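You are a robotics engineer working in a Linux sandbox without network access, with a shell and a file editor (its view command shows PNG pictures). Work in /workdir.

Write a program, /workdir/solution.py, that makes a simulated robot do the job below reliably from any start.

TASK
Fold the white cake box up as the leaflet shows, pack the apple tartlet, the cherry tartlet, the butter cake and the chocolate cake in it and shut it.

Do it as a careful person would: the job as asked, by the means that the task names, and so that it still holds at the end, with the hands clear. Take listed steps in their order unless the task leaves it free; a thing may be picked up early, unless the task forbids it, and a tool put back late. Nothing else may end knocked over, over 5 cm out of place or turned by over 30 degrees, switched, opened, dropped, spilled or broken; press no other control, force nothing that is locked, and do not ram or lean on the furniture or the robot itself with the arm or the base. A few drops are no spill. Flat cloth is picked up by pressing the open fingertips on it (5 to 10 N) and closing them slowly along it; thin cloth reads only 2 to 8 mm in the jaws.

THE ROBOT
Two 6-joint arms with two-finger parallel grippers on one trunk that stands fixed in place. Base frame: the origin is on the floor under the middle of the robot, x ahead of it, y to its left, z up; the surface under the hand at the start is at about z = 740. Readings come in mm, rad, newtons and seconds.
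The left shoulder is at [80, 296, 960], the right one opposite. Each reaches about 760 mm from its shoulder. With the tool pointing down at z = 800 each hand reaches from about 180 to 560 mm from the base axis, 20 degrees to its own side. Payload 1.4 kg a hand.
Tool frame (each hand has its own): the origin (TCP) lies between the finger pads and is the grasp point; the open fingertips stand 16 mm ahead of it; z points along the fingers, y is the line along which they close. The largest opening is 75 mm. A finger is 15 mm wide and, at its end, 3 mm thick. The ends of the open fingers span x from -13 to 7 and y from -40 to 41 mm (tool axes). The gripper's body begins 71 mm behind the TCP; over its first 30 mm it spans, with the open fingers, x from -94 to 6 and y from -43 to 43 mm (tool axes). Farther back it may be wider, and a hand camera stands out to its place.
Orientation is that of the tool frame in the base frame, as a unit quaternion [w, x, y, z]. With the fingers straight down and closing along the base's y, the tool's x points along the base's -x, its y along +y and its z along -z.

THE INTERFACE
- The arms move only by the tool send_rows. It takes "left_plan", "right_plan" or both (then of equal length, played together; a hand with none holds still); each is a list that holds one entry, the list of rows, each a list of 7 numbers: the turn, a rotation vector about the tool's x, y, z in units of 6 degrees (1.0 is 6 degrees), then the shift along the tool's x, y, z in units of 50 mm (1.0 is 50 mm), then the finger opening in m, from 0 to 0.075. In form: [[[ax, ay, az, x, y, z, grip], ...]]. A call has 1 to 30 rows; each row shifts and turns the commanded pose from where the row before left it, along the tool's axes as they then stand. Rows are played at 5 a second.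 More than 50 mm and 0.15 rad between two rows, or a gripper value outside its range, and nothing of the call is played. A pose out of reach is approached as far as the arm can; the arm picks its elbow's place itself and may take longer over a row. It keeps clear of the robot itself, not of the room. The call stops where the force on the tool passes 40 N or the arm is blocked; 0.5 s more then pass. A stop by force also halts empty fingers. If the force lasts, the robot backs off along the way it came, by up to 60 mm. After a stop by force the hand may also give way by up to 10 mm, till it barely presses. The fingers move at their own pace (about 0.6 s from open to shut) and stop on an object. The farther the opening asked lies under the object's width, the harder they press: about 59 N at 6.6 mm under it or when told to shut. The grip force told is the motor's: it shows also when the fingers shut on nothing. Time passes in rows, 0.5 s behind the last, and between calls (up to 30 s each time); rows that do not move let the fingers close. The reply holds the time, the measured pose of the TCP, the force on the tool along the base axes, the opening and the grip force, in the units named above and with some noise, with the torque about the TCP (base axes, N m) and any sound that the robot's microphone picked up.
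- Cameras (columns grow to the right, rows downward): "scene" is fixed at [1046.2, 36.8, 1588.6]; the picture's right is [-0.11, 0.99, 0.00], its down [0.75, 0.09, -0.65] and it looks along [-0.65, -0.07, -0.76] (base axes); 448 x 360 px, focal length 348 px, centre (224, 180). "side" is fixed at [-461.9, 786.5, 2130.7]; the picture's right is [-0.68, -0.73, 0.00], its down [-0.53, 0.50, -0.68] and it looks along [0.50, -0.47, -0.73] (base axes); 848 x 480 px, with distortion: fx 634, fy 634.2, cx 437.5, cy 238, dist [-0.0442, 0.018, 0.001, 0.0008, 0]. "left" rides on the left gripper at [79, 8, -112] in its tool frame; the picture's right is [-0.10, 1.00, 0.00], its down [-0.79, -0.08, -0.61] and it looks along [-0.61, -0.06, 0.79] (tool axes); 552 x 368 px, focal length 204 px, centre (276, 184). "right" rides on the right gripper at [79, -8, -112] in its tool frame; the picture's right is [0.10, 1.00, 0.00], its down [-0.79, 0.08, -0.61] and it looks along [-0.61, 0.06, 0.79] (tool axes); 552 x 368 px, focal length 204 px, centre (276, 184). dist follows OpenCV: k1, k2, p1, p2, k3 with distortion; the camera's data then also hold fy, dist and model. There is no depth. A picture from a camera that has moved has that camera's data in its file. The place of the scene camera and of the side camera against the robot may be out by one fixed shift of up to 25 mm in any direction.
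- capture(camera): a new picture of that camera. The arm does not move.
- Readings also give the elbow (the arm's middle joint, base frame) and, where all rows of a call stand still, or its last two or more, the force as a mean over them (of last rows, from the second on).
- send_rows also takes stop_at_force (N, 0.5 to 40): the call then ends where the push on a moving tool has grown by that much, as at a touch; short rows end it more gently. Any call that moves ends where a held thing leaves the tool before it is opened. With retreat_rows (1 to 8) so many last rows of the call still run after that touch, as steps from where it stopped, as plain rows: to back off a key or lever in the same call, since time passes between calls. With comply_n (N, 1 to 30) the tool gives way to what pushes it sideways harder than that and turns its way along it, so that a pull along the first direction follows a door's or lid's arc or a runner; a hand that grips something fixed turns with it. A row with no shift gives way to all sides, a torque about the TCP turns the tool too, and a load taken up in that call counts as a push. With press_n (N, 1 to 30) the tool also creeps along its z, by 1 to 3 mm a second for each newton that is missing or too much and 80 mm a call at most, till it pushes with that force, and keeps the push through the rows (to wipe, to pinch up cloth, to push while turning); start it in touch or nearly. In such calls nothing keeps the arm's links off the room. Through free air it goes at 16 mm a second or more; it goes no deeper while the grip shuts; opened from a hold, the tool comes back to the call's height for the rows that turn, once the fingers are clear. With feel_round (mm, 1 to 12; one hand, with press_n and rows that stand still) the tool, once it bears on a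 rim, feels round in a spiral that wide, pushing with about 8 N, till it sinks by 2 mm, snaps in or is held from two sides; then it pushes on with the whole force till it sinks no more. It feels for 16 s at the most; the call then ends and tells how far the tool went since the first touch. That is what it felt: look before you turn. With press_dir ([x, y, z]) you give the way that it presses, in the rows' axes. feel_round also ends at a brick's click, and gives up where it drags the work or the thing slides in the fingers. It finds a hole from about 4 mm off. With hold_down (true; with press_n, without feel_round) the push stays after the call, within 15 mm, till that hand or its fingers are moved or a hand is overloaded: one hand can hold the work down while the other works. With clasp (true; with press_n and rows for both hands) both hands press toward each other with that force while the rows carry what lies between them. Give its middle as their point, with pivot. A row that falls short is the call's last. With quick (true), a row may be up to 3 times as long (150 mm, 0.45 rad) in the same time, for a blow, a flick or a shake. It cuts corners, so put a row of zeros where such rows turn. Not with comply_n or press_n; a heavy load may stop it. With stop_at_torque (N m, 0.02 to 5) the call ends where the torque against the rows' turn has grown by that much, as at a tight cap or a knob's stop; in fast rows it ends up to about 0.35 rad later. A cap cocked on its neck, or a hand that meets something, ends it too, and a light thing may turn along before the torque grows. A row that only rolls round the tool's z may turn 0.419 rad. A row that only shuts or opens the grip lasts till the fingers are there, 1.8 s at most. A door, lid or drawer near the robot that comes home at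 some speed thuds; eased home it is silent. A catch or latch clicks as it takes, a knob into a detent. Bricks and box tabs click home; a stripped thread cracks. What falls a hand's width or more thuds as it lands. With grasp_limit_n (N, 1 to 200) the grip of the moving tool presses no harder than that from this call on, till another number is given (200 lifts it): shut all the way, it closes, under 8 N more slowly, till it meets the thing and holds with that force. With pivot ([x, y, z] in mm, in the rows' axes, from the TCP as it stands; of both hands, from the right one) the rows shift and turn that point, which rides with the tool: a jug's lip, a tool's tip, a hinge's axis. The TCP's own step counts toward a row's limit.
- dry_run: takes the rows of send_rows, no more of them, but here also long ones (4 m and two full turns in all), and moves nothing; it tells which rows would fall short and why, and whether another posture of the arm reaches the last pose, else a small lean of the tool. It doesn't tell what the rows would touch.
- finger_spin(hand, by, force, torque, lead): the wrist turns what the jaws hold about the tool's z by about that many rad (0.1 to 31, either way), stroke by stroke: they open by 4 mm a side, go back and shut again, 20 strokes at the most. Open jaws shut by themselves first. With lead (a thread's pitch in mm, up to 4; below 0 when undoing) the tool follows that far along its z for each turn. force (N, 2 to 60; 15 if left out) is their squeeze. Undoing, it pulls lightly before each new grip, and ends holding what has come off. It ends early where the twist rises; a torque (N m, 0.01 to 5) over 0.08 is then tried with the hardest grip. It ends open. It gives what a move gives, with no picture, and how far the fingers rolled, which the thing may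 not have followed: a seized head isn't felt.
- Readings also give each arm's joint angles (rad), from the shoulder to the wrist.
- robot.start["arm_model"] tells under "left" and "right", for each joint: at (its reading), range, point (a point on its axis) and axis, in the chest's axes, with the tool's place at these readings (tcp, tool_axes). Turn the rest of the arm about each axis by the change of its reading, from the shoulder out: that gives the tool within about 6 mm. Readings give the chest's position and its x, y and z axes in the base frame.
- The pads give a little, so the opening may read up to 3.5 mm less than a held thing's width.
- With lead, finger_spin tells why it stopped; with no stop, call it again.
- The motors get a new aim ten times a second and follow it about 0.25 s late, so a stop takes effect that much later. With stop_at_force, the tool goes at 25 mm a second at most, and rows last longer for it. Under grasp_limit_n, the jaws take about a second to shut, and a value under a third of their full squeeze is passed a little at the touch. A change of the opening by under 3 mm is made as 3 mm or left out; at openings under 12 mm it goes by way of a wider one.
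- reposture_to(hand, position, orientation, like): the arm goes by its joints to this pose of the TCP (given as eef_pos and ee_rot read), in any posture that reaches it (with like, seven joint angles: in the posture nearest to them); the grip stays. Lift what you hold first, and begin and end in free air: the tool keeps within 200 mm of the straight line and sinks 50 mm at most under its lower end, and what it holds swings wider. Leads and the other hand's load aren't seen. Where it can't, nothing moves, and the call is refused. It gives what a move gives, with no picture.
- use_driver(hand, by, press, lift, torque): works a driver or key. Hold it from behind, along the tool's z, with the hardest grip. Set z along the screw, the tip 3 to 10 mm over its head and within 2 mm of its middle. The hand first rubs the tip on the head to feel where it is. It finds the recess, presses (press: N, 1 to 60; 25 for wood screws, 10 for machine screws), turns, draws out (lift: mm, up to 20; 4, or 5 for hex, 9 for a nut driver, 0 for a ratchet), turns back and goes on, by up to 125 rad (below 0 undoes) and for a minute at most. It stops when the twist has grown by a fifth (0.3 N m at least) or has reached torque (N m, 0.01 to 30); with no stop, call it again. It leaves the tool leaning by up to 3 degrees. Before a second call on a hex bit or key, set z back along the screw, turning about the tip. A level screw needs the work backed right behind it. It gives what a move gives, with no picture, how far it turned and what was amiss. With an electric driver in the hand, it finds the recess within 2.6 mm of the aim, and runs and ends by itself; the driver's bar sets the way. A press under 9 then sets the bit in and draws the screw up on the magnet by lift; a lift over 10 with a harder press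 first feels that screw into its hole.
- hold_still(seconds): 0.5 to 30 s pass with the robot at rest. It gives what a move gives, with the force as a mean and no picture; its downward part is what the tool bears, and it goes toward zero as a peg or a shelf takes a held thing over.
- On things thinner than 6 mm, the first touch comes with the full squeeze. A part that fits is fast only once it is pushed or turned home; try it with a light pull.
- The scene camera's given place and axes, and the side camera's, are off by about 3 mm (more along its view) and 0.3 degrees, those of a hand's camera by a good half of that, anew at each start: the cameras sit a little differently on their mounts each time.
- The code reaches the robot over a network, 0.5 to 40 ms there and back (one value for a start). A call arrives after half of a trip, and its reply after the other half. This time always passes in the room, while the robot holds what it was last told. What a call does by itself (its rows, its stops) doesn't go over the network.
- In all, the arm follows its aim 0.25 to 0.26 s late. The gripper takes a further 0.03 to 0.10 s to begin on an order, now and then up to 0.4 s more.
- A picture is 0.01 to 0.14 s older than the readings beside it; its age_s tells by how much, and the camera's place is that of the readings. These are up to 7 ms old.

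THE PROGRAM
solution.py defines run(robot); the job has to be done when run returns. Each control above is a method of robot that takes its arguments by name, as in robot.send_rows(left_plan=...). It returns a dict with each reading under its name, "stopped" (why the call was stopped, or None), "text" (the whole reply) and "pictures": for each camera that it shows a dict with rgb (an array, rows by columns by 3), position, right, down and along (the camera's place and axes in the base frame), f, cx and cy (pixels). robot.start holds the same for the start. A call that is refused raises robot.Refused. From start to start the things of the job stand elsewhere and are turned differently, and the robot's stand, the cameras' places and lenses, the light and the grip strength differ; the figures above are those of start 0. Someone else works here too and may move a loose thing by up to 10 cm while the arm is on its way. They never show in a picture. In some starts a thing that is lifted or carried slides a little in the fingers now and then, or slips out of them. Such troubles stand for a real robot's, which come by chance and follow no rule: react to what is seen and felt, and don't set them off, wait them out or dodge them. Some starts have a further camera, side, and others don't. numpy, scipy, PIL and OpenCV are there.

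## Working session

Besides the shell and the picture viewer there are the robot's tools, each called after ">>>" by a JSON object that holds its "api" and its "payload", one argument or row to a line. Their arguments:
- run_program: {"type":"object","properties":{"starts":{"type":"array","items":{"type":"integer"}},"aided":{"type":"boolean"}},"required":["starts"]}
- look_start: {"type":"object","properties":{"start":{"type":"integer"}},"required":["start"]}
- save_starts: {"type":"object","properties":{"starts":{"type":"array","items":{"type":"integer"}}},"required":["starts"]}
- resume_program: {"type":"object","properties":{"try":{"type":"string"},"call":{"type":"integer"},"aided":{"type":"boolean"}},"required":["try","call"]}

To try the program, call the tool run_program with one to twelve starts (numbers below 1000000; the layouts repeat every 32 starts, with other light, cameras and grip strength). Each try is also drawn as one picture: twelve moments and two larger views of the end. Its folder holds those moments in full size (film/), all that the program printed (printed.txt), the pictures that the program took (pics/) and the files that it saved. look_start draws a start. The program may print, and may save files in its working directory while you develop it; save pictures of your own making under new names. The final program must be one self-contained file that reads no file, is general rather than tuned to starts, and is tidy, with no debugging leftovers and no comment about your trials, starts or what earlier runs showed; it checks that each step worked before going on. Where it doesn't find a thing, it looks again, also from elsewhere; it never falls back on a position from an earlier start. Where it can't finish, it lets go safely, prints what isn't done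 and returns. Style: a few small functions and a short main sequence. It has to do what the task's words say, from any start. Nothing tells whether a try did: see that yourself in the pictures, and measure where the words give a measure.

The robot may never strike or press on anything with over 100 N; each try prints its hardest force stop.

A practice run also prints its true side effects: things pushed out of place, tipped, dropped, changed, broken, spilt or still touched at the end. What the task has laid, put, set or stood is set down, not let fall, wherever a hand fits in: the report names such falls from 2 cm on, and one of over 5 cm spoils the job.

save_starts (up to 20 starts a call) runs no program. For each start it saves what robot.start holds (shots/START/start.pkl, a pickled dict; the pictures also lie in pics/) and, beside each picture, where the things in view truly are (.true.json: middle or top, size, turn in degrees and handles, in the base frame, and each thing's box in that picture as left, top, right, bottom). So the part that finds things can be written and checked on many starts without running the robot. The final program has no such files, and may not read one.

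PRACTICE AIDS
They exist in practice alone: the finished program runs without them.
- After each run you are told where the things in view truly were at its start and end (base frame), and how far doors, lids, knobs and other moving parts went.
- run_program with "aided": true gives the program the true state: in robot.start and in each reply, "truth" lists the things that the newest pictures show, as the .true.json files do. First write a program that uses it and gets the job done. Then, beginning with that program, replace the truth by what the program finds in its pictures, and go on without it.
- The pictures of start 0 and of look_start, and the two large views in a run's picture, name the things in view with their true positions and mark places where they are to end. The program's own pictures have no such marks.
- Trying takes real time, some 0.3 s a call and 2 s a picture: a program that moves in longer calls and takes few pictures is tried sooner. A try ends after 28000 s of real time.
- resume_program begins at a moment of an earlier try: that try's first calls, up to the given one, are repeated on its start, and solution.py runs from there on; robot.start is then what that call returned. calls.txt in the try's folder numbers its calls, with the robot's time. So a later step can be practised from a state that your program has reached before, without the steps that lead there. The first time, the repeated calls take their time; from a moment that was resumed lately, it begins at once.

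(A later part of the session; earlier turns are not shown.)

```bash
cd /workdir; cat src/f_find.py src/g_plan.py
```

```text
def viewing(rig, arm, target, distance, yaw):
    """Ways to look at a point from that far, with the hand turned by about yaw from the way to its base."""
    sight, scene = turn(Y, -14) @ Z, rig.scene()
    for lean, more, extra in itertools.product(range(0, 51, 10), (0, -20, 20), (0, 50, 100)):
        R = arm.leaning(target, lean, yaw + more)
        yield arm, lean / 5 + abs(more) / 10 + extra / 20, [(tool_at(target, R, HAND[0, :3] + (distance + extra) * sight), 75, scene)]


def face(rig, arm, target, distance, yaw=0):
    """Turn a hand's camera on a point of the table, if there is a way."""
    best = rig.ranked(viewing(rig, arm, np.r_[target[:2], TABLE], distance, yaw), rig.body(rig.other(arm)))
    if best:
        rig.travel(arm, best[0][1][2][0][0], 75)
    return bool(best)


def sight(rig, arm, loose, earlier):
    """A view of the whole box. If the box is not found, the hand looks from other places."""
    for shift, yaw in (((0, 0), 0), ((0, 0), 40), ((0, 160), -20), ((0, -160), 20), ((120, 0), -40)):
        view = face(rig, arm, rig.place[:2] + shift, 320, yaw) and rig.search(arm, loose, earlier)
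        if view:
            return view
    raise Trouble('the box is not to be seen')


def inspect(rig, *loose):
    """Measure panels from where they stand out best against the table, till the first of them is known well."""
    middle, options, views = apply(rig.box, [0, np.mean([np.mean(PANELS[name][3], 0)[1] for name in loose]) / 2, 0]), [], []
    for arm, x, y in itertools.product(rig.arms, (-90, 0, 90), (-90, 0, 90)):
        eye = rig.eyes[arm]
        for _, (_, _, ((T, *_),)) in rig.ranked(viewing(rig, arm, middle + (x, y, 0), 220, 0), least=5)[:1]:
            options.append((eye.telling(rig.box, rig.angles, loose, T @ eye.mount), arm, T))
    for _ in range(3):
        _, arm, T = max(options, key=lambda option: option[0])
        log('  inspect', arm.name, max(o[0] for o in options))
        rig.make_room(rig.other(arm))
        rig.travel(arm, T, 75)
        views += filter(None, [rig.search(arm, loose, views)])
        if views and rig.doubt[loose[0]] < 2.5:
            return
        options = [option for option in options if np.linalg.norm((option[2] - T)[:, 3]) > 110] or options
    raise Trouble(f'the {loose[0]} is not to be seen')


def chart(rig, views):
    """Map the table and what stands on it: that is wherever no view shows the table, but for the box. What is hidden now stays on the map."""
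    cells = lambda points: (points[:, :2] - GRID[0, 0, :2]) / CELL
    free = sum(view.at(grown(grown(view.table, -1), 1)) for view in views) > 0.5
    free |= grown(draw(free.shape, [[cells(rings[0])] for rings in faces(rig.box, rig.angles)]), 2)
    outlines = lambda mask: [np.float32(CELL * ring[:, 0] + GRID[0, 0, :2]) for ring in cv2.findContours(np.uint8(mask), cv2.RETR_EXTERNAL, cv2.CHAIN_APPROX_SIMPLE)[0]]
    first = rig.table is None
    if first:
        rig.table = cv2.convexHull(max(outlines(grown(free, -4)), key=cv2.contourArea))[:, 0]
    taken = draw(free.shape, [[cells(rig.table)]]) & ~free
    warm = sum(view.at(view.warm) for view in views) > 0.5
    before, rig.low = rig.low, []
    for ring in outlines(grown(grown(taken, -4), 4)):
        centre, size, yaw = cv2.minAreaRect(ring)
        if np.prod(size) < 5e4 and rig.inland(centre) > 30 and warm[draw(free.shape, [[cells(ring)]]) > 0].mean() > 0.2:
            rig.low.append(block(on_table(*centre, yaw), np.r_[size, 0] / -2 - (3, 3, 0), np.r_[size, 56] / 2 + (3, 3, 0)))
        elif first and np.prod(size) > 2e4:
            corners = cv2.approxPolyDP(ring, 12, True)[:, 0]
            walls = [block(on_table(*a, np.degrees(np.arctan2(*(b - a)[::-1]))), (0, -5, 0), (np.linalg.norm(b - a), 5, 300)) for a, b in zip(corners, np.roll(corners, -1, 0))]
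            rig.tall += [wall for wall in walls if room(np.array([[350, y, TABLE, 0] for y in (-150, 0, 150)]), wall) < 450]
    hidden = np.c_[GRID[grown(taken, -2)], np.zeros(grown(taken, -2).sum())][:, None] + [0, 0, 14, 0]
    rig.low += [low for low in before if np.sum((room(hidden, low) < 0) & (room(hidden, rig.low) > 0)) * CELL ** 2 > 1.5 * low[0, 4] * low[1, 4]]


def survey(rig, loose=()):
    """Find the box and chart the table. The first time, more views also teach how the arms differ from their readings."""
    rig.clear()
    views, loose = [], () if rig.table is None else loose
    for arm in rig.arms:
        views.append(sight(rig, arm, loose, views))
        beside = (470, -320 * SIGN[arm.name])
        for target, distance, yaw in [(rig.place, 220, 55), (rig.place, 220, -55)] * (rig.table is None) + [(beside, 340, 0)]:
            if face(rig, arm, target, distance, yaw):
                views.append(rig.snap(arm))
                rig.match(views[-1], rig.place, (0.5, 0.2), FAR if rig.table is None else NEAR)
        rig.park(arm)
        views.append(rig.snap(arm))
    chart(rig, views)
    rig.lost = False
    note_views(rig, views)


def spot_cakes(rig):
    """Look into the box and at the low things, if need be from more sides. Returns the cakes' tops: those on the left first, and there the lighter."""
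    found, places = [], [np.r_[rig.place[:2], TABLE + 21]] + [np.r_[-b[:, 3] @ b[:, :2], TABLE + 26] for b in rig.low]
    elsewhere = [np.array([x, y, TABLE + 26]) for y in (330, -330) for x in (350, 550)]
    for yaw, more in ((0, []), (60, elsewhere), (-60, [])):
        for place in places + more:
            arm = rig.arms[int(place[1] > 0)]
            rig.make_room(rig.other(arm))
            if face(rig, arm, place, 250, yaw):
                found += rig.snap(arm).cakes(place); note_cake(rig, rig.last, place)
        cakes = []
        for sure, green, top in sorted(found, key=lambda cake: -cake[0]):
            if sure > 0.43 and all(np.linalg.norm(top - other) > 42 for *_, other in cakes):
                cakes.append((top[1] < rig.place[1], -green, top))
        log('cakes seen', *[(round(float(f[0]), 2), f[2][:2].round()) for f in found])
        if len(cakes) >= 4:
            return [top for *_, top in sorted(cakes[:4], key=lambda cake: cake[:2])]
        places += [top for *_, top in cakes if cdist([top], places).min() > 70]
    raise Trouble('not all four cakes are to be seen')




STRADDLE = 34.0
KEEPS = 0.59  # The part of its greatest bend that a crease keeps.
DOUBLE = 'front', 'top', 'inner', 'right front ear', 'left front ear'


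def facing(normal, along, lean, flip):
    """A tool orientation that closes along normal and points along the other direction, leaned round normal."""
    y = flip * unit(normal)
    z = turn(unit(normal), lean) @ unit(along - y * (y @ along))
    return np.c_[np.cross(y, z), y, z]


def first(ranking):
    return ranking[0][1] if ranking else None


def steer(rig, arm, rows, **options):
    """Play rows of a pose and a push, both in the box's frame, and perhaps an opening."""
    poses, pushes, *widths = zip(*rows)
    rig.move(arm, [rig.box @ T for T in poses], *widths, push=np.array(pushes) @ rig.box[:3, :3].T, **options)


def pressing(rig, spots, force, option):
    """Ways for the other hand's shut fingers to hold the box down on the table at one of the spots, well away from what the option raises."""
    arm, blocks = rig.other(option[0]), np.unique(np.vstack([station[2][0] for station in option[2][::2]]), axis=0)
    wide, now = blocks.copy(), rig.scene()
    wide[np.abs(wide[:, 2, 2]) < 0.97, :, 4] += 7
    scene, places = (blocks, wide), apply(rig.box, np.c_[spots, np.full(len(spots), 3)])
    turns = [(lean, arm.leaning(places.mean(0), lean, yaw, way)) for lean, step in ((0, 45), (20, 45), (35, 45), (44, 15))
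             for way in (0, -35, 35, -75, 75)[:1 + lean] for yaw in range(-90, 91, step)]
    leans, poses = map(np.array, zip(*((lean, tool_at(place + 5 * abs(R[2, 0]) * Z, R)) for place in places for lean, R in turns)))
    for lean, T, able in zip(leans, poses, np.minimum(force, arm.strength(arm.joints(poses), -Z))):
        if able > 0.75 * force and rig.inland(apply(T, TIP)) > 8:
            yield arm, np.interp(lean, (0, 35, 44), (0, 1.75, 6)) + force - able, [(pose(45 * Z) @ T, 0, now), (pose(6 * Z) @ T, 0, scene, -able * Z)], inv(rig.box) @ T, able


def best_pair(rig, options, holds, least, misfit=lambda option, hold: 0):
    """The best option for one hand that leaves room for one of the holds of the other, and that hold."""
    best, top, known, swept = None, -np.inf, {}, {}
    for score, option in rig.ranked(options, least=least)[:16]:
        arm, own = option[0], rig.swept(option)
        if arm not in known:
            known[arm] = rig.ranked((hold for hold in holds(option) if hold[0] is not arm), least=least)
        for other, hold in known[arm]:
            bound, cost = min(score, other - option[1]) - misfit(option, hold), option[1] + hold[1] + misfit(option, hold)
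            if bound > top + 1:
                if id(hold) not in swept:
                    swept[id(hold)] = rig.swept(hold)
                balls, sent = swept[id(hold)]
                margin = apart(balls, own[0]) - 15
                if margin >= least and min(bound, margin - cost) > top and apart(sent, own[1]) > 18:
                    best, top = (option, hold), min(bound, margin - cost)
    return best


def let_go(rig):
    """Lift the hand that holds the box down."""
    arm, rig.holder = rig.holder, None
    if arm:
        rig.go(arm, arm.true(arm.aim))
        rig.go(arm, pose(45 * Z) @ arm.true(arm.aim))


def held_down(rig, what, ways, spots, force, wishes, states=(), crease=NO_PUSH):
    """Pick one of the ways to do a step, and let the other hand hold the box down at one of the spots.
    A push square to a crease would turn the box unless the hold is in line with it."""
    holds = functools.partial(pressing, rig, spots, force)
    misfit = lambda *pair: abs(np.subtract(*(apply(way[2][-1][0], TIP) for way in pair)) @ rig.box[:3, :3] @ crease) / 6
    option, (holder, _, _, G, force) = arrange(rig, what, lambda least: best_pair(rig, ways(), holds, least, misfit), wishes, states)
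    rig.make_room(option[0])
    rig.travel(holder, pose(45 * Z) @ rig.box @ G, 0)
    rig.look(holder)
    rig.holder = holder
    steer(rig, holder, [(pose(up * Z) @ G, NO_PUSH) for up in (35, 25, 16, 9, 4, 1, 0)] + [(G, -part * force * Z) for part in (0.1, 0.25, 0.45, 0.6, 0.7)])
    # The rest of the push is welcome, but the robot may not allow it.
    if not rig.play({holder: [(holder.aim, 0, -part * force * Z) for part in (0.85, 1)]}) and rig.reply['stopped']:
        raise Trouble('the hold gave way')
    return option


def pinching(rig, panel, spots, leans, states, now=None, width=STRADDLE):
    """Ways to pinch a panel and follow it through the states. Shutting the fingers twists it to the first of them."""
    now, words = now or rig.angles, panel.split()
    ahead, parts = abs(states[0].get(panel, 0) - now.get(panel, 0)), DOUBLE if panel == 'front' else [panel]
    mirror = [SIGN.get(words[0], 1), -1 if 'front' in words else 1, 1]
    picks = [states[k] for k in np.unique(np.linspace(0, len(states) - 1, 6).astype(int))]
    frames = [(panel_poses(rig.box, state)[panel], rig.scene(parts, **state)) for state in picks]
    now, scene = panel_poses(rig.box, now)[panel], rig.scene(parts, **now)
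    square_on, width = np.cross(PANELS[panel][2], Z), width + 0.5 * ahead
    for spot, lean, flip in itertools.product(spots, leans, (1, -1)):
        spot = np.r_[spot, 0][:3] * mirror
        G = tool_at(spot, facing(Z, square_on, lean, flip))
        T = tool_at(apply(now, spot), (frames[0][0] @ G)[:3, :3])
        stations = [(backed(T, by), width, scene) for by in (45, 0)] + [(P @ G, 3, scene) for P, scene in frames]
        for arm in rig.arms:
            yield arm, ahead / 8, stations, panel, G, states


def pinch(rig, grasp, look=True):
    """Come up to a panel, look where it is, and shut the fingers on it."""
    arm, _, stations, panel, G, states = grasp
    rig.travel(arm, *stations[0][:2])
    if look:
        rig.look(arm)
    spot = apply(panel_poses(rig.box, rig.angles)[panel] @ G, TIP)
    twisted = {**rig.angles, panel: max(rig.angles.get(panel, 0), states[0].get(panel, 0))}
    end = panel_poses(rig.box, twisted)[panel] @ G
    T = tool_at(spot, end[:3, :3])
    shut = line(T, end, 6)
    rig.move(arm, line(arm.true(arm.aim), backed(T, 35)) + line(backed(T, 35), T, 8))
    rig.move(arm, shut + shut[-1:] * 3, np.r_[np.linspace(arm.grip, 14, len(shut)), 0, 0, 0]); peek(rig, 'pinched', arm)
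    if arm.width < 1:
        raise Trouble(f'missed the {panel}')
    rig.angles, arm.bite = twisted, inv(panel_poses(rig.box, twisted)[panel]) @ arm.true()


def follow(rig, grasp, *stops, push=NO_PUSH, helper=None):
    """Take the pinched panel through the stops. A push given as a number is square to the lid."""
    states = sweep(rig.angles, *stops)
    frames = [panel_poses(rig.box, state) for state in states]
    push = np.array([push * F['lid'][:3, 2] for F in frames]) if np.isscalar(push) else push
    rig.together({way[0]: ([F[way[3]] @ way[4] for F in frames], None, force) for way, force in ((grasp, push), (helper, -0.5 * push - 2 * Z)) if way})
    rig.angles = states[-1]


def carried(rig, grasp):
    """Update the box's place and pitch from where the hand that pinches it has got to."""
    arm, _, _, panel, _, _ = grasp
    poses = panel_poses(rig.box, rig.angles)
    floor = arm.true() @ inv(arm.bite) @ inv(poses[panel]) @ poses['floor']
    yaw = np.degrees(np.arctan2(floor[1, 0], floor[0, 0]))
    rig.place = np.r_[(apply(floor, -74 * Y) + turn(Z, yaw) @ (74 * Y))[:2], rig.place[2] + wrap(yaw - rig.place[2])]
    pitched = {'pitch': np.degrees(np.arcsin(floor[2, 1]))} if rig.angles.get('pitch') else {}
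    rig.angles = {name: a for name, a in rig.angles.items() if name not in MOVES} | pitched


def release(rig, arm, width=STRADDLE, **options):
    T = arm.true(arm.aim)
    rig.move(arm, [T] * 2 + line(T, backed(T, 45)), width, **options)


PLACES = np.array(list(itertools.product(range(280, 561, 20), range(-200, 201, 25), range(-180, 180, 10))), float)


def stretched(places):
    """Places (x, y, yaw) as points that lie as far apart as the box has to move between them."""
    x, y, yaw = np.transpose(places)
    return np.c_[x, y, 130 * np.cos(np.radians(yaw)), 130 * np.sin(np.radians(yaw))]


def contour(state):
    """Points along the rims of all panels, as balls in the box's frame."""
    points = np.vstack([apply(T, RIMS[name][0][::3]) for name, T in panel_poses(np.eye(4), state).items()])
    return np.c_[points, np.zeros(len(points))]


def free(rig, places, least):
    """At which places the blank lies well on the table and clear of the things round it. Near its own place it may be as close to them as now."""
    balls, things, places = contour(rig.angles), [*STAND, *rig.tall, *rig.low], np.r_[[rig.place], places]
    gaps = np.array([min(room(moved(on_table(*place), balls), things), rig.inland(place) - 45) for place in places])
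    return (gaps > np.minimum(least, gaps[0] - 2 + 0.1 * cdist(stretched(places), stretched(places[:1]))[:, 0]))[1:]


def handles(rig):
    return [side for side in SIDES if rig.angles.get(side, 0) > 60]


def way_to(rig, wishes, good):
    """A chain of free places back to the box's own from one that is good, if there is one near those wished for or their mirror images."""
    places = PLACES if handles(rig) else np.unique(PLACES * (1, 1, 0), axis=0) + (0, 0, rig.place[2])
    places = np.r_[[rig.place], places[free(rig, places, 12)]]
    points, wishes = stretched(places), stretched(wishes + [(x, -y, -180 - yaw) for x, y, yaw in wishes])
    far, before = dijkstra(KDTree(points).sparse_distance_matrix(KDTree(points), 42), indices=0, return_predecessors=True)
    order = np.argsort(0.15 * far + cdist(points, wishes, 'seuclidean', V=(1, 3, 1, 1)).min(1))
    try:
        for k in [k for k in order if 0 < far[k] < np.inf][:400]:
            rig.place = places[k]
            if good():
                return places[list(itertools.takewhile(bool, itertools.accumulate(before, lambda k, _: before[k], initial=k)))]
    finally:
        rig.place = places[0]
    return []


def shifted(rig, place):
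    dx, dy = (inv(rig.box) @ on_table(*place))[:2, 3]
    return {'dx': dx, 'dy': dy, 'spin': wrap(place[2] - rig.place[2])}


def dragging(rig, states):
    """Ways to take a side along through the states and to let it go."""
    for side in handles(rig):
        for arm, cost, stations, *rest in pinching(rig, side, [(116, y) for y in (-35, 0, 35)], range(-40, 41, 10), states):
            yield arm, cost, stations + [(backed(stations[-1][0], 35), *stations[-1][1:])], *rest


def drag(rig, grasp, goal):
    pinch(rig, grasp)
    follow(rig, grasp, shifted(rig, goal))
    carried(rig, grasp)
    release(rig, grasp[0])
    rig.look(grasp[0], (4, 2)); peek(rig, 'moved', grasp[0])


def sliding(rig, states):
    """Ways for the open fingertips to lie on the middle of the flat blank while it goes through the states."""
    ends, scene = [apply(panel_poses(rig.box, state)['floor'], [0, 40, SKIN]) for state in (states[0], states[-1])], rig.scene(PANELS)
    for arm, lean, yaw in itertools.product(rig.arms, (0, 10, 20, 30, 40), (0, -30, 30)):
        R = arm.leaning(ends[0], lean, yaw, yaw)
        yield arm, lean / 10, [(tool_at(end + (up + 5 * abs(R[2, 0])) * Z, R), 70, scene) for end in ends for up in (45, 0)]


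def slide(rig, option, goal):
    arm, _, ((above, *_), (start, *_), (away, *_), (end, *_)) = option
    rig.travel(arm, above, 70)
    rig.look(arm)
    rig.go(arm, start, step=7)
    rig.move(arm, [start] * 4, push=np.outer((3, 6, 10, 14), -Z))
    rig.go(arm, end, push=5 * unit((end - start)[:3, 3]) - 14 * Z, step=5); peek(rig, 'slid', arm)
    rig.go(arm, end)
    rig.go(arm, away)
    rig.place = goal
    sight(rig, arm, (), [])


def shift(rig, chain):
    """Move the box straight to the first place of the chain that it can be brought to. Returns the places before that."""
    ways, move = (dragging, drag) if handles(rig) else (sliding, slide)
    for n, goal in enumerate(chain):
        states = sweep(rig.angles, shifted(rig, goal))
        between = np.linspace(rig.place, np.r_[goal[:2], rig.place[2] + states[-1]['spin']], len(states))
        if (n + 1 == len(chain) or free(rig, between, 6).all()) and (way := first(rig.ranked(ways(rig, states)))):
            log('plan move', rig.place.round(), goal)
            rig.make_room(rig.other(way[0]))
            move(rig, way, goal)
            return chain[:n]
    raise Trouble('no way to move the box')


def arrange(rig, what, plan, wishes, states=()):
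    """The plan for a step, after moving the box if there is none where it is now, or no room for the states that it goes through.
    A plan is asked for with the least margin that it must have."""
    swept = np.vstack([NO_LOAD] + [contour({**rig.angles, **state}) for state in states[::3]])
    roomy = lambda least: room(moved(rig.box, swept[swept[:, 2] > 20]), [*STAND, *rig.tall]) > 10 + 2 * least
    for now, there in ((0, 2), (-2, 4), (-3, 0), (-4, -2), (-6, -2)):
        if found := roomy(now) and plan(now):
            log('plan', what, *[(o[0].name, round(o[1], 1)) for o in ([found] if isinstance(found[0], Arm) else found) if len(o) > 3])
            return found
        chain = way_to(rig, wishes, lambda: roomy(there) and plan(there))
        while len(chain):
            chain = shift(rig, chain)
    raise Trouble(f'no way to {what}')
```

```bash
cd /workdir; cat src/h_fold.py
```

```text
# For sides and wings: the points of the edge to take, where to hold for prying and for bending, and places that suit.
FLAPS = {'side': ([(134, y) for y in (0, 30, -30, 55, -55)], [(103, y) for y in (0, -35, 35)],
                  list(itertools.product((-15, -40), (0, -45, 45))), [(400, 0, -90)]),
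         'wing': ([(121.5, y) for y in (190, 176, 210)], [(99, 190), (99, 165)],
                  list(itertools.product((-15, -45), (135, 170, 205))), [(345, 0, -90)])}


CHILDREN = {side: [name for name in PANELS if PANELS[name][0] == side] for side in SIDES}


def rubbing(rig, panel, states, roll):
    """Ways for the inner face of one finger to take a point of a panel's edge along through the states."""
    hand, kind = panel.split()
    width, out = 45, np.cross(Z, PANELS[panel][2])
    frames = [panel_poses(np.eye(4), {**rig.angles, **angles})[panel] for angles in states]
    picks = np.unique(np.linspace(0, len(states) - 1, 2 + len(states) // 15).astype(int))
    scenes = {k: rig.scene([panel] if roll > 10 else PANELS, **states[k]) for k in picks}
    finger = unit(Z + np.tan(np.radians(roll)) * out)
    along = np.array([F[:3, :3] @ out for F in frames])
    past = np.cross(finger, along) @ PANELS[panel][2]
    inward, pushes = -np.where(past[:, None] > 0, along, finger), 5 * np.cross(PANELS[panel][2], along) if roll > 10 else -7 * along
    for (cost, (x, y)), lean, flip in itertools.product(enumerate(FLAPS[kind][0]), (0, -15, 15, -30, 30, -42, 42), (1, -1)):
        R = facing(np.tan(np.radians(roll)) * Z - out, -Z, lean, flip)
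        arc = np.array([apply(F, [SIGN[hand] * x, y, -SKIN]) for F in frames])
        first = min((arc[0, 2] - 5 * abs(R[2, 0])) / finger[2], 12)
        overlap = np.interp(np.maximum.accumulate(past), (0, 0.4), (first, 12 - 5 * abs(R[2, 0])))
        tips = arc + overlap[:, None] * inward
        foot, *path = (tool_at(tip, R, TIP - flip * width / 2 * Y) for tip in [[*(tips[0] + 13 * out)[:2], 5 * abs(R[2, 0])], *tips])
        stations = [(pose(14 * out + 30 * Z) @ path[0], 0, NO_PUSH), (foot, 0, -5 * Z)] + [(path[k], k, pushes[k]) for k in scenes]
        for arm in rig.arms * (rig.inland(apply(rig.box, tips[0] + 13 * out)) > 0):
            yield arm, abs(lean) / 4 + cost, [(rig.box @ T, width, scenes[k], rig.box[:3, :3] @ push) for T, k, push in stations], foot, path, out, along


def engage(rig, option, force, down):
    """Feel for the table beside the panel's edge, and bring the fingertip against the edge. Returns its path, set to the table's height as felt."""
    arm, _, stations, foot, path, out, _ = option
    rig.travel(arm, *stations[0][:2])
    rig.look(arm)
    steer(rig, arm, [(pose(up * Z) @ foot, -press * Z) for up, press in ((18, 0), (9, 0), (4, 0), (1, 1), (0, 3), (0, 5), (0, 5))])
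    felt = apply(arm.true(), TIP)[2] - apply(arm.true(arm.aim), TIP)[2]; log('   felt', felt)
    path = [pose(felt * Z) @ T for T in path]
    steer(rig, arm, [(pose(off * out) @ path[0], -inward * out - down * Z) for off, inward in (
        (12, 0), (11, 0), (7, 1), (3, 1.5), *((0, inward) for inward in np.linspace(1.5, force, 4)))]); peek(rig, 'edge', arm)
    return path


def pry(rig, panel):
    """Hold a panel down and tip the rest of the blank up by the opposite edge, so that the panel stays a little raised."""
    hand, kind = panel.split()
    s, other, (edge, spots, _, wishes) = SIGN[hand], f'{OPPOSITE[hand]} {kind}', FLAPS[kind]
    spots, raised, force = [(s * x, y) for x, y in spots], rig.angles.get(other, 0), 7 + 2 * (rig.tries % 2)
    if raised > 60:
        return tip_up(rig, panel, 'roll', -s, [other], [(x - 16, y) for x, y in edge], spots, wishes)
    states = [{'roll': -s * by, panel: by} for by in np.r_[0:6:0.75, 6:43:2]]
    option = held_down(rig, 'pry up the ' + panel, lambda: rubbing(rig, other, states, 8), spots, 26, wishes, states, Y)
    arm, *_, out, along = option
    path = engage(rig, option, force, 3)
    steer(rig, arm, list(zip(path, 1.2 * np.cross(PANELS[panel][2], -along) - force * along))); peek(rig, 'top', arm)
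    down = path[:12:-1]
    steer(rig, arm, [(T, -press * out) for T, press in zip(down, np.linspace(force - 1, 2, len(down)))]
          + [(pose(off * out + up * Z) @ path[12], NO_PUSH) for off, up in ((0, -2), (4, -2), (10, -2), (20, -2), (20, 10))])
    let_go(rig); peek(rig, 'pried', arm)
    rig.expect({panel: 5, other: raised} if raised else {panel: 5}, 5)
    inspect(rig, panel)


def bend(rig, panel):
    """Push a raised panel over with a fingertip, well past upright, and let its crease set there."""
    hand, kind = panel.split()
    (_, _, spots, wishes), now, top, force = FLAPS[kind], rig.angles[panel], 156, 4.3
    bends = np.r_[np.arange(now, 40, 2.5), np.arange(top, max(40, now), -4)[::-1]]
    option = held_down(rig, 'bend the ' + panel, lambda: rubbing(rig, panel, [{panel: a} for a in bends], 25), [(SIGN[hand] * x, y) for x, y in spots], 26, wishes, crease=Y)
    arm, *_, out, along = option
    normal = np.cross(PANELS[panel][2], along)
    ways = normal * np.interp(bends, (65, 90), (1, 1.33))[:, None] - along * np.interp(bends, (9, 65), (1.5, 0))[:, None]
    taut = np.interp(bends, (now, 1 + abs(now) / KEEPS), (np.interp(now, (15, 40), (1, 0.2)), 1))
    path = engage(rig, option, np.interp(now, (10, 30, 50), (5.5, 2.5, 1)), np.interp(now, (8, 14), (2, 0)))
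    cuts = np.unique(np.r_[0, np.searchsorted(bends, (60, 90, 115, 133)), len(bends)])
    for start, end in zip(cuts, cuts[1:]):
        # At the end a side's ears come up against the flat walls. That takes more force, but too much would bend them outward.
        jammed = kind == 'side' and end == len(bends)
        force = 6.4 if jammed else force
        for k in (start, end - 1, end - 1):
            steer(rig, arm, list(zip(path[k:end], force * (taut[:, None] * ways)[k:end])))
            lag = arm.lag(rig.box[:3, :3] @ normal[end - 1]); log('   at', bends[end - 1], 'force', force, 'lag', lag)
            force = max(force + 0.6 * lag, 4.3 if bends[end - 1] < 110 else 3.8)
            if lag < 1.5 or jammed:
                break
    peek(rig, f'bent {force:.1f}', arm)
    rig.wait(6)
    rest = KEEPS * top
    back = np.flatnonzero(bends > rest - 8)[::-2]
    steer(rig, arm, [(path[k], force * ways[k] * max(0, bends[k] - rest) / (top - rest)) for k in back]
          + [(pose(off * out + up * Z) @ path[back[-1]], NO_PUSH) for off, up in ((6, 4), (12, 15), (15, 30), (15, 45))])
    let_go(rig); peek(rig, 'set', arm)
    rig.expect({panel: 85 if kind == 'side' else rest, **dict.fromkeys(CHILDREN.get(panel, ()), -6)}, 8)
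    inspect(rig, panel, *CHILDREN.get(panel, ()))


def tuck(rig, ear):
    """Pinch an ear and twist it in, well past square, and let its crease set there."""
    side, s = PANELS[ear][0], SIGN[ear.split()[0]]
    upright = min(rig.angles[side], 90)
    spots = list(itertools.product((0, -60 * s), (-150, -100, -45, 0, 45, 100, 150, 200)))
    now, leans = {**rig.angles, side: min(rig.angles[side], 86)}, [a + b for a in (-90, 90) for b in (0, -10, 10, -20, 20, -30, 30)]
    ways = lambda: ((arm, cost + (156 - top) / 2, *rest) for top in (156, 151, 105)[:2 + (now[ear] < -5)] for ahead in (10, 30, 50)
                    for arm, cost, *rest in pinching(rig, ear, [(112, 102), (109, 115)], leans, sweep({**now, ear: now[ear] + ahead}, {ear: top})))
    grasp = held_down(rig, 'fold the ' + ear, ways, spots, 14, [(390, 0, -105), (340, 0, -10)])
    arm, first, top = grasp[0], grasp[5][0][ear], grasp[5][-1][ear]
    pinch(rig, grasp)
    follow(rig, grasp, {ear: top}); peek(rig, 'bent', arm)
    rig.wait(6)
    follow(rig, grasp, {ear: max(KEEPS * top, first)})
    release(rig, arm, STRADDLE + max(0, first - KEEPS * top))
    let_go(rig); peek(rig, 'folded', arm)
    rig.expect({ear: KEEPS * top, side: upright}, 2)
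    rig.look(arm, (2, 1))


def tip_up(rig, panel, tilt, sense, handles, grips, spots, wishes):
    """Hold a panel down at one of the spots and tip the box up by one of the upright handles, so that the panel stays raised."""
    tipped = lambda by: {tilt: sense * by, panel: by}
    states = sweep({**rig.angles, panel: 0}, tipped(46))
    ways = lambda: (way for handle in handles for way in pinching(rig, handle, grips, range(-50, 51, 10), states, states[0]))
    grasp = held_down(rig, 'tip the box onto the ' + panel, ways, spots, 20, wishes, states)
    arm = grasp[0]
    rig.expect({panel: 0}, 2)
    pinch(rig, grasp)
    follow(rig, grasp, tipped(46), push=3 * Z); peek(rig, 'tipped', arm)
    rig.wait(4)
    follow(rig, grasp, tipped(27), push=Z)
    let_go(rig)
    follow(rig, grasp, {tilt: 0})
    release(rig, arm); peek(rig, 'down', arm)
    rig.expect({panel: 18}, 8)
    inspect(rig, panel)


def tip_forward(rig, front):
    tip_up(rig, front, 'pitch', 1, SIDES, [(110, y) for y in (20, 45, 58)], [(x, -108) for x in (0, -35, 35, -68, 68)], [(480, 0, -70), (420, 0, -50), (400, 0, -25)])


CHAIN = 'front', 'top', 'inner'


def rolling(state, x, R, flip):
    """The back of one finger behind the inner wall's edge, while the other opens to come down outside: pose, push, opening."""
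    F, total = panel_poses(np.eye(4), state)['inner'], sum(state.values())
    roll, width = turn(X, np.interp(state['front'], (45, 90), (6, 0))), np.interp(total, (110, 145), (12, 48))
    finger = roll @ unit([0, 0.21, 1])
    inward = F[:3, 1] if np.cross(finger, F[:3, 1])[0] > 0 else -finger
    tip = apply(F, [x, -174.5 if x else -171.5, -SKIN]) + ((17 if x else 14) - 5 * abs(R[2, 0])) * inward
    force = np.interp(total, (45, 103, 115, 190, 195), (2.6, 2.2, 4.6, 5.4, 7))
    return tool_at(tip, roll @ R, TIP + flip * (width / 2 + 2) * Y), force * (F[:3, 2] + np.interp(total, (55, 85), (1, 0)) * F[:3, 1]), width


def straddling(state, x, R, flip):
    """For a wall that has been rolled over before, one finger behind it and the other tilted up to come down on the inner wall: pose, push, opening."""
    tip, width, tilt = apply(panel_poses(np.eye(4), state)['front'], [x, -113, -SKIN]), state['width'], state['tilt']
    return tool_at(tip, turn(X, tilt) @ R, TIP - flip * width / 2 * Y), 4 * Y - np.interp(tilt, (0, 25), (8, 0)) * Z, width


def closing(rig):
    """Ways to take the front wall over the ears, and then to stand astride it on the floor."""
    now = {name: rig.angles.get(name, 0) for name in CHAIN}
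    bent = lambda *least: {name: max(now[name], a) for name, a in zip(CHAIN, least)}
    if now['top'] + now['inner'] < 68:
        hand, states = rolling, sweep(now, bent(min(now['front'] + 18, 90), 7, 6), bent(90, 7, 6), bent(90, 90, 10), bent(90, 90, 25), step=3.5)
    else:
        hand, states = straddling, sweep({**now, 'tilt': 40, 'width': 75}, bent(90), {'width': 52}, {**bent(90, 90, 25), 'tilt': 0, 'width': 40}, step=3.5)
    scenes = {k: rig.scene(('floor', *CHAIN), **states[k]) for k in np.linspace(0, len(states) - 1, 7).astype(int)}
    for x, lean, flip in itertools.product((0, 45, -45), (0, -15, 15, -30, 30), (1, -1)):
        R = facing(Y, -Z, lean, flip)
        rows = [(T, min(1, k / 5) * push, width) for k, state in enumerate(states) for T, push, width in [hand(state, x, R, flip)]]
        home = tool_at([x, -70.5, 3.5 + 5 * abs(R[2, 0])], R)
        stations = [(pose([0, -14, up]) @ rows[0][0], 0) for up in (42, 0)] + [(rows[k][0], k) for k in scenes] + [(home, len(rows) - 1)]
        for arm in rig.arms:
            yield arm, abs(lean) / 4, [(rig.box @ T, rows[k][2], scenes[k], rig.box[:3, :3] @ rows[k][1]) for T, k in stations], rows, home


def roll_over(rig):
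    """Push the front wall up and the inner wall over the ears. Returns the arm, and its pose for standing astride them."""
    spots = list(itertools.product((-40, -20, 0, 20, 40), (20, 42)))
    arm, _, stations, rows, home = held_down(rig, 'roll the front wall over', lambda: closing(rig), spots, 17, [(400, -30, -35), (400, 0, -25)], crease=X)
    rig.travel(arm, *stations[0][:2])
    rig.look(arm); peek(rig, 'behind', arm)
    steer(rig, arm, [(pose([0, y, z]) @ rows[0][0], *rows[0][1:]) for y, z in ((-14, 27), (-14, 12), (-14, 0), (-10, 0), (-5, 0))] + rows); peek(rig, 'rolled', arm)
    rig.expect(dict(zip(CHAIN, (55, 50, 30))), 8)
    return arm, home


def squeeze(rig, arm, home):
    """Slide one finger down the inner wall to the floor, and shut both fingers on the double wall."""
    height = lambda T: (inv(rig.box) @ T - home)[2, 3]
    top = height(arm.true(arm.aim))
    for force in (9, 14, 18):
        steer(rig, arm, [(pose([0, 13, up]) @ home, [0, 2, -force], 36) for up in (top, top, *np.linspace(top, 0, 12))] + [(pose(13 * Y) @ home, [0, 2, 6 - force], 36)]); peek(rig, 'down', arm)
        if height(arm.true()) < 40:
            steer(rig, arm, [(pose(max(w - 10, 0) / 2 * Y) @ home, [0, 2, -1], w) for w in (32, 28, 24, 20, 16, 12, 8, 4, 0, 0, 0)]); peek(rig, 'squeezed', arm)
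        if 5 < arm.width < 11:
            let_go(rig)
            return rig.expect(dict.fromkeys(CHAIN, 90), 1)
        top = np.clip(height(arm.true()), 0, 35)
    raise Trouble('the inner wall does not go down')


def seat(rig, arm, home):
    """Grip the double wall lightly and push down, so that one finger drags the inner wall along, till both tabs have clicked."""
    force = min(24, arm.strength(arm.aim, -Z))
    for up in (8, 8, 12, 8, 12, 8):
        T = pose(up * Z) @ home
        if rig.clicks < 2:
            steer(rig, arm, [(T, NO_PUSH, 13)] * 3, grasp_limit_n=200)
            steer(rig, arm, [(T, -part * force * Z, 0) for part in (0, 0, 0, 0, 0, 0, 0.2, 0.4, 0.6, 0.8, 0.9, 1, 1, 1, 0.7, 0.4, 0.2, 0, 0)], grasp_limit_n=12); peek(rig, 'seated', arm)
    steer(rig, arm, [(pose(up * Z) @ home, NO_PUSH, w) for up, w in ((8, 13), (8, 18), (10, 24), (25, 24), (40, 24), (55, 24), (68, 24))], grasp_limit_n=200); peek(rig, f'standing {rig.clicks}', arm)


def locking(rig):
    """Ways to set the shut fingertips crosswise on the front wall."""
    scene = rig.scene(DOUBLE)
    for arm, x, lean, flip in itertools.product(rig.arms, (0, 35, -35), range(-30, 31, 10), (1, -1)):
        T = tool_at([x, -68, 50], turn(Y, lean) @ facing(X, -Z, 0, flip))
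        force = min(30, arm.strength(arm.joints(rig.box @ T), -Z))
        yield arm, abs(lean) / 3 + abs(x) / 10 + 30 - force, [(rig.box @ pose(up * Z) @ T, 0, scene) for up in (40, 0)], T, force


def lock(rig):
    """Press on top of the front wall, so that its tabs go right home."""
    arm, _, stations, T, force = arrange(rig, 'press the tabs home', lambda least: first(rig.ranked(locking(rig), least=least)), [(400, -30, -45)])
    rig.make_room(rig.other(arm))
    rig.travel(arm, *stations[0][:2])
    rig.look(arm)
    steer(rig, arm, [(pose(up * Z) @ T, NO_PUSH) for up in (30, 20, 12, 6, 2)] + [(T, -part * force * Z) for part in (0.1, 0.25, 0.45, 0.65, 0.85, 1)]); peek(rig, 'pressed', arm)
    rig.wait(3)
    steer(rig, arm, [(pose(up * Z) @ T, -part * force * Z) for up, part in ((0, 0.6), (0, 0.3), (0, 0), (15, 0), (40, 0))]); peek(rig, f'locked {rig.clicks}', arm)
    rig.look(arm, (2, 1))


def close_front(rig, tabs):
    """Make the front wall double, with both its tabs clicked into their slots."""
    if rig.clicks < 2:
        arm, home = roll_over(rig)
        squeeze(rig, arm, home)
        seat(rig, arm, home)
        if rig.clicks < 2:
            survey(rig, CHAIN)
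            if sum(rig.angles[name] for name in CHAIN) < 245:
                raise Trouble('the front wall has sprung open')
        else:
            rig.look(arm, (4, 2))
    rig.expect(dict.fromkeys(CHAIN, 90), 1)
    lock(rig)
    rig.angles[tabs] = rig.clicks


def braced(rig, holds, state):
    """The holds, checked also against where the other hand takes the box."""
    scene = rig.scene(DOUBLE, **state)
    return [(arm, cost, stations + [(*stations[2][:2], scene)], *rest) for arm, cost, stations, *rest in holds]


def fold_flap(rig, flap):
    """One hand tips the box by its front wall so that the other can take the flap by one end, stand the lid up with it, and fold it.
    The wings give way to the fingers then."""
    tipped = {**rig.angles, 'pitch': 26}
    states = sweep(tipped, {'pitch': 0, 'back': 50}, {'back': 90}, {'back': 55}, {flap: 114, **dict.fromkeys(WINGS, 125)})
    ways = lambda: (way for s in (1, -1) for way in pinching(rig, flap, [(-s * 56, 285)], s * np.arange(40, 111, 10), states, tipped, 60))
    holds = lambda _: braced(rig, pinching(rig, 'front', [(x, 95, 3.5) for x in (0, 55, -55)], range(-45, 46, 15), sweep(rig.angles, tipped)), {'back': 90, 'lid': 10})
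    grasp, hold = arrange(rig, 'fold the flap', lambda least: best_pair(rig, ways(), holds, least), [(390, 0, -75), (400, 0, -45), (400, 0, -15)], states)
    arm = grasp[0]
    rig.make_room(arm)
    pinch(rig, hold)
    follow(rig, hold, {'pitch': 28}, push=-1.5 * Z); peek(rig, 'tipped', hold[0])
    carried(rig, hold); log('   carried', rig.place, rig.angles['pitch'])
    pinch(rig, grasp, look=False)
    follow(rig, grasp, {'pitch': 0, 'back': 50}, {'back': 92}, push=2, helper=hold); peek(rig, 'upright', arm)
    rig.wait(6)
    follow(rig, grasp, {'back': 55}, helper=hold)
    follow(rig, grasp, {flap: 114}, push=-1.2); peek(rig, 'bent', arm)
    rig.wait(4)
    follow(rig, grasp, {flap: 65})
    release(rig, arm); peek(rig, 'free', arm)
    carried(rig, hold)
    release(rig, hold[0])
    rig.expect({'back': 40}, 8)
    survey(rig, ['back', flap])
```

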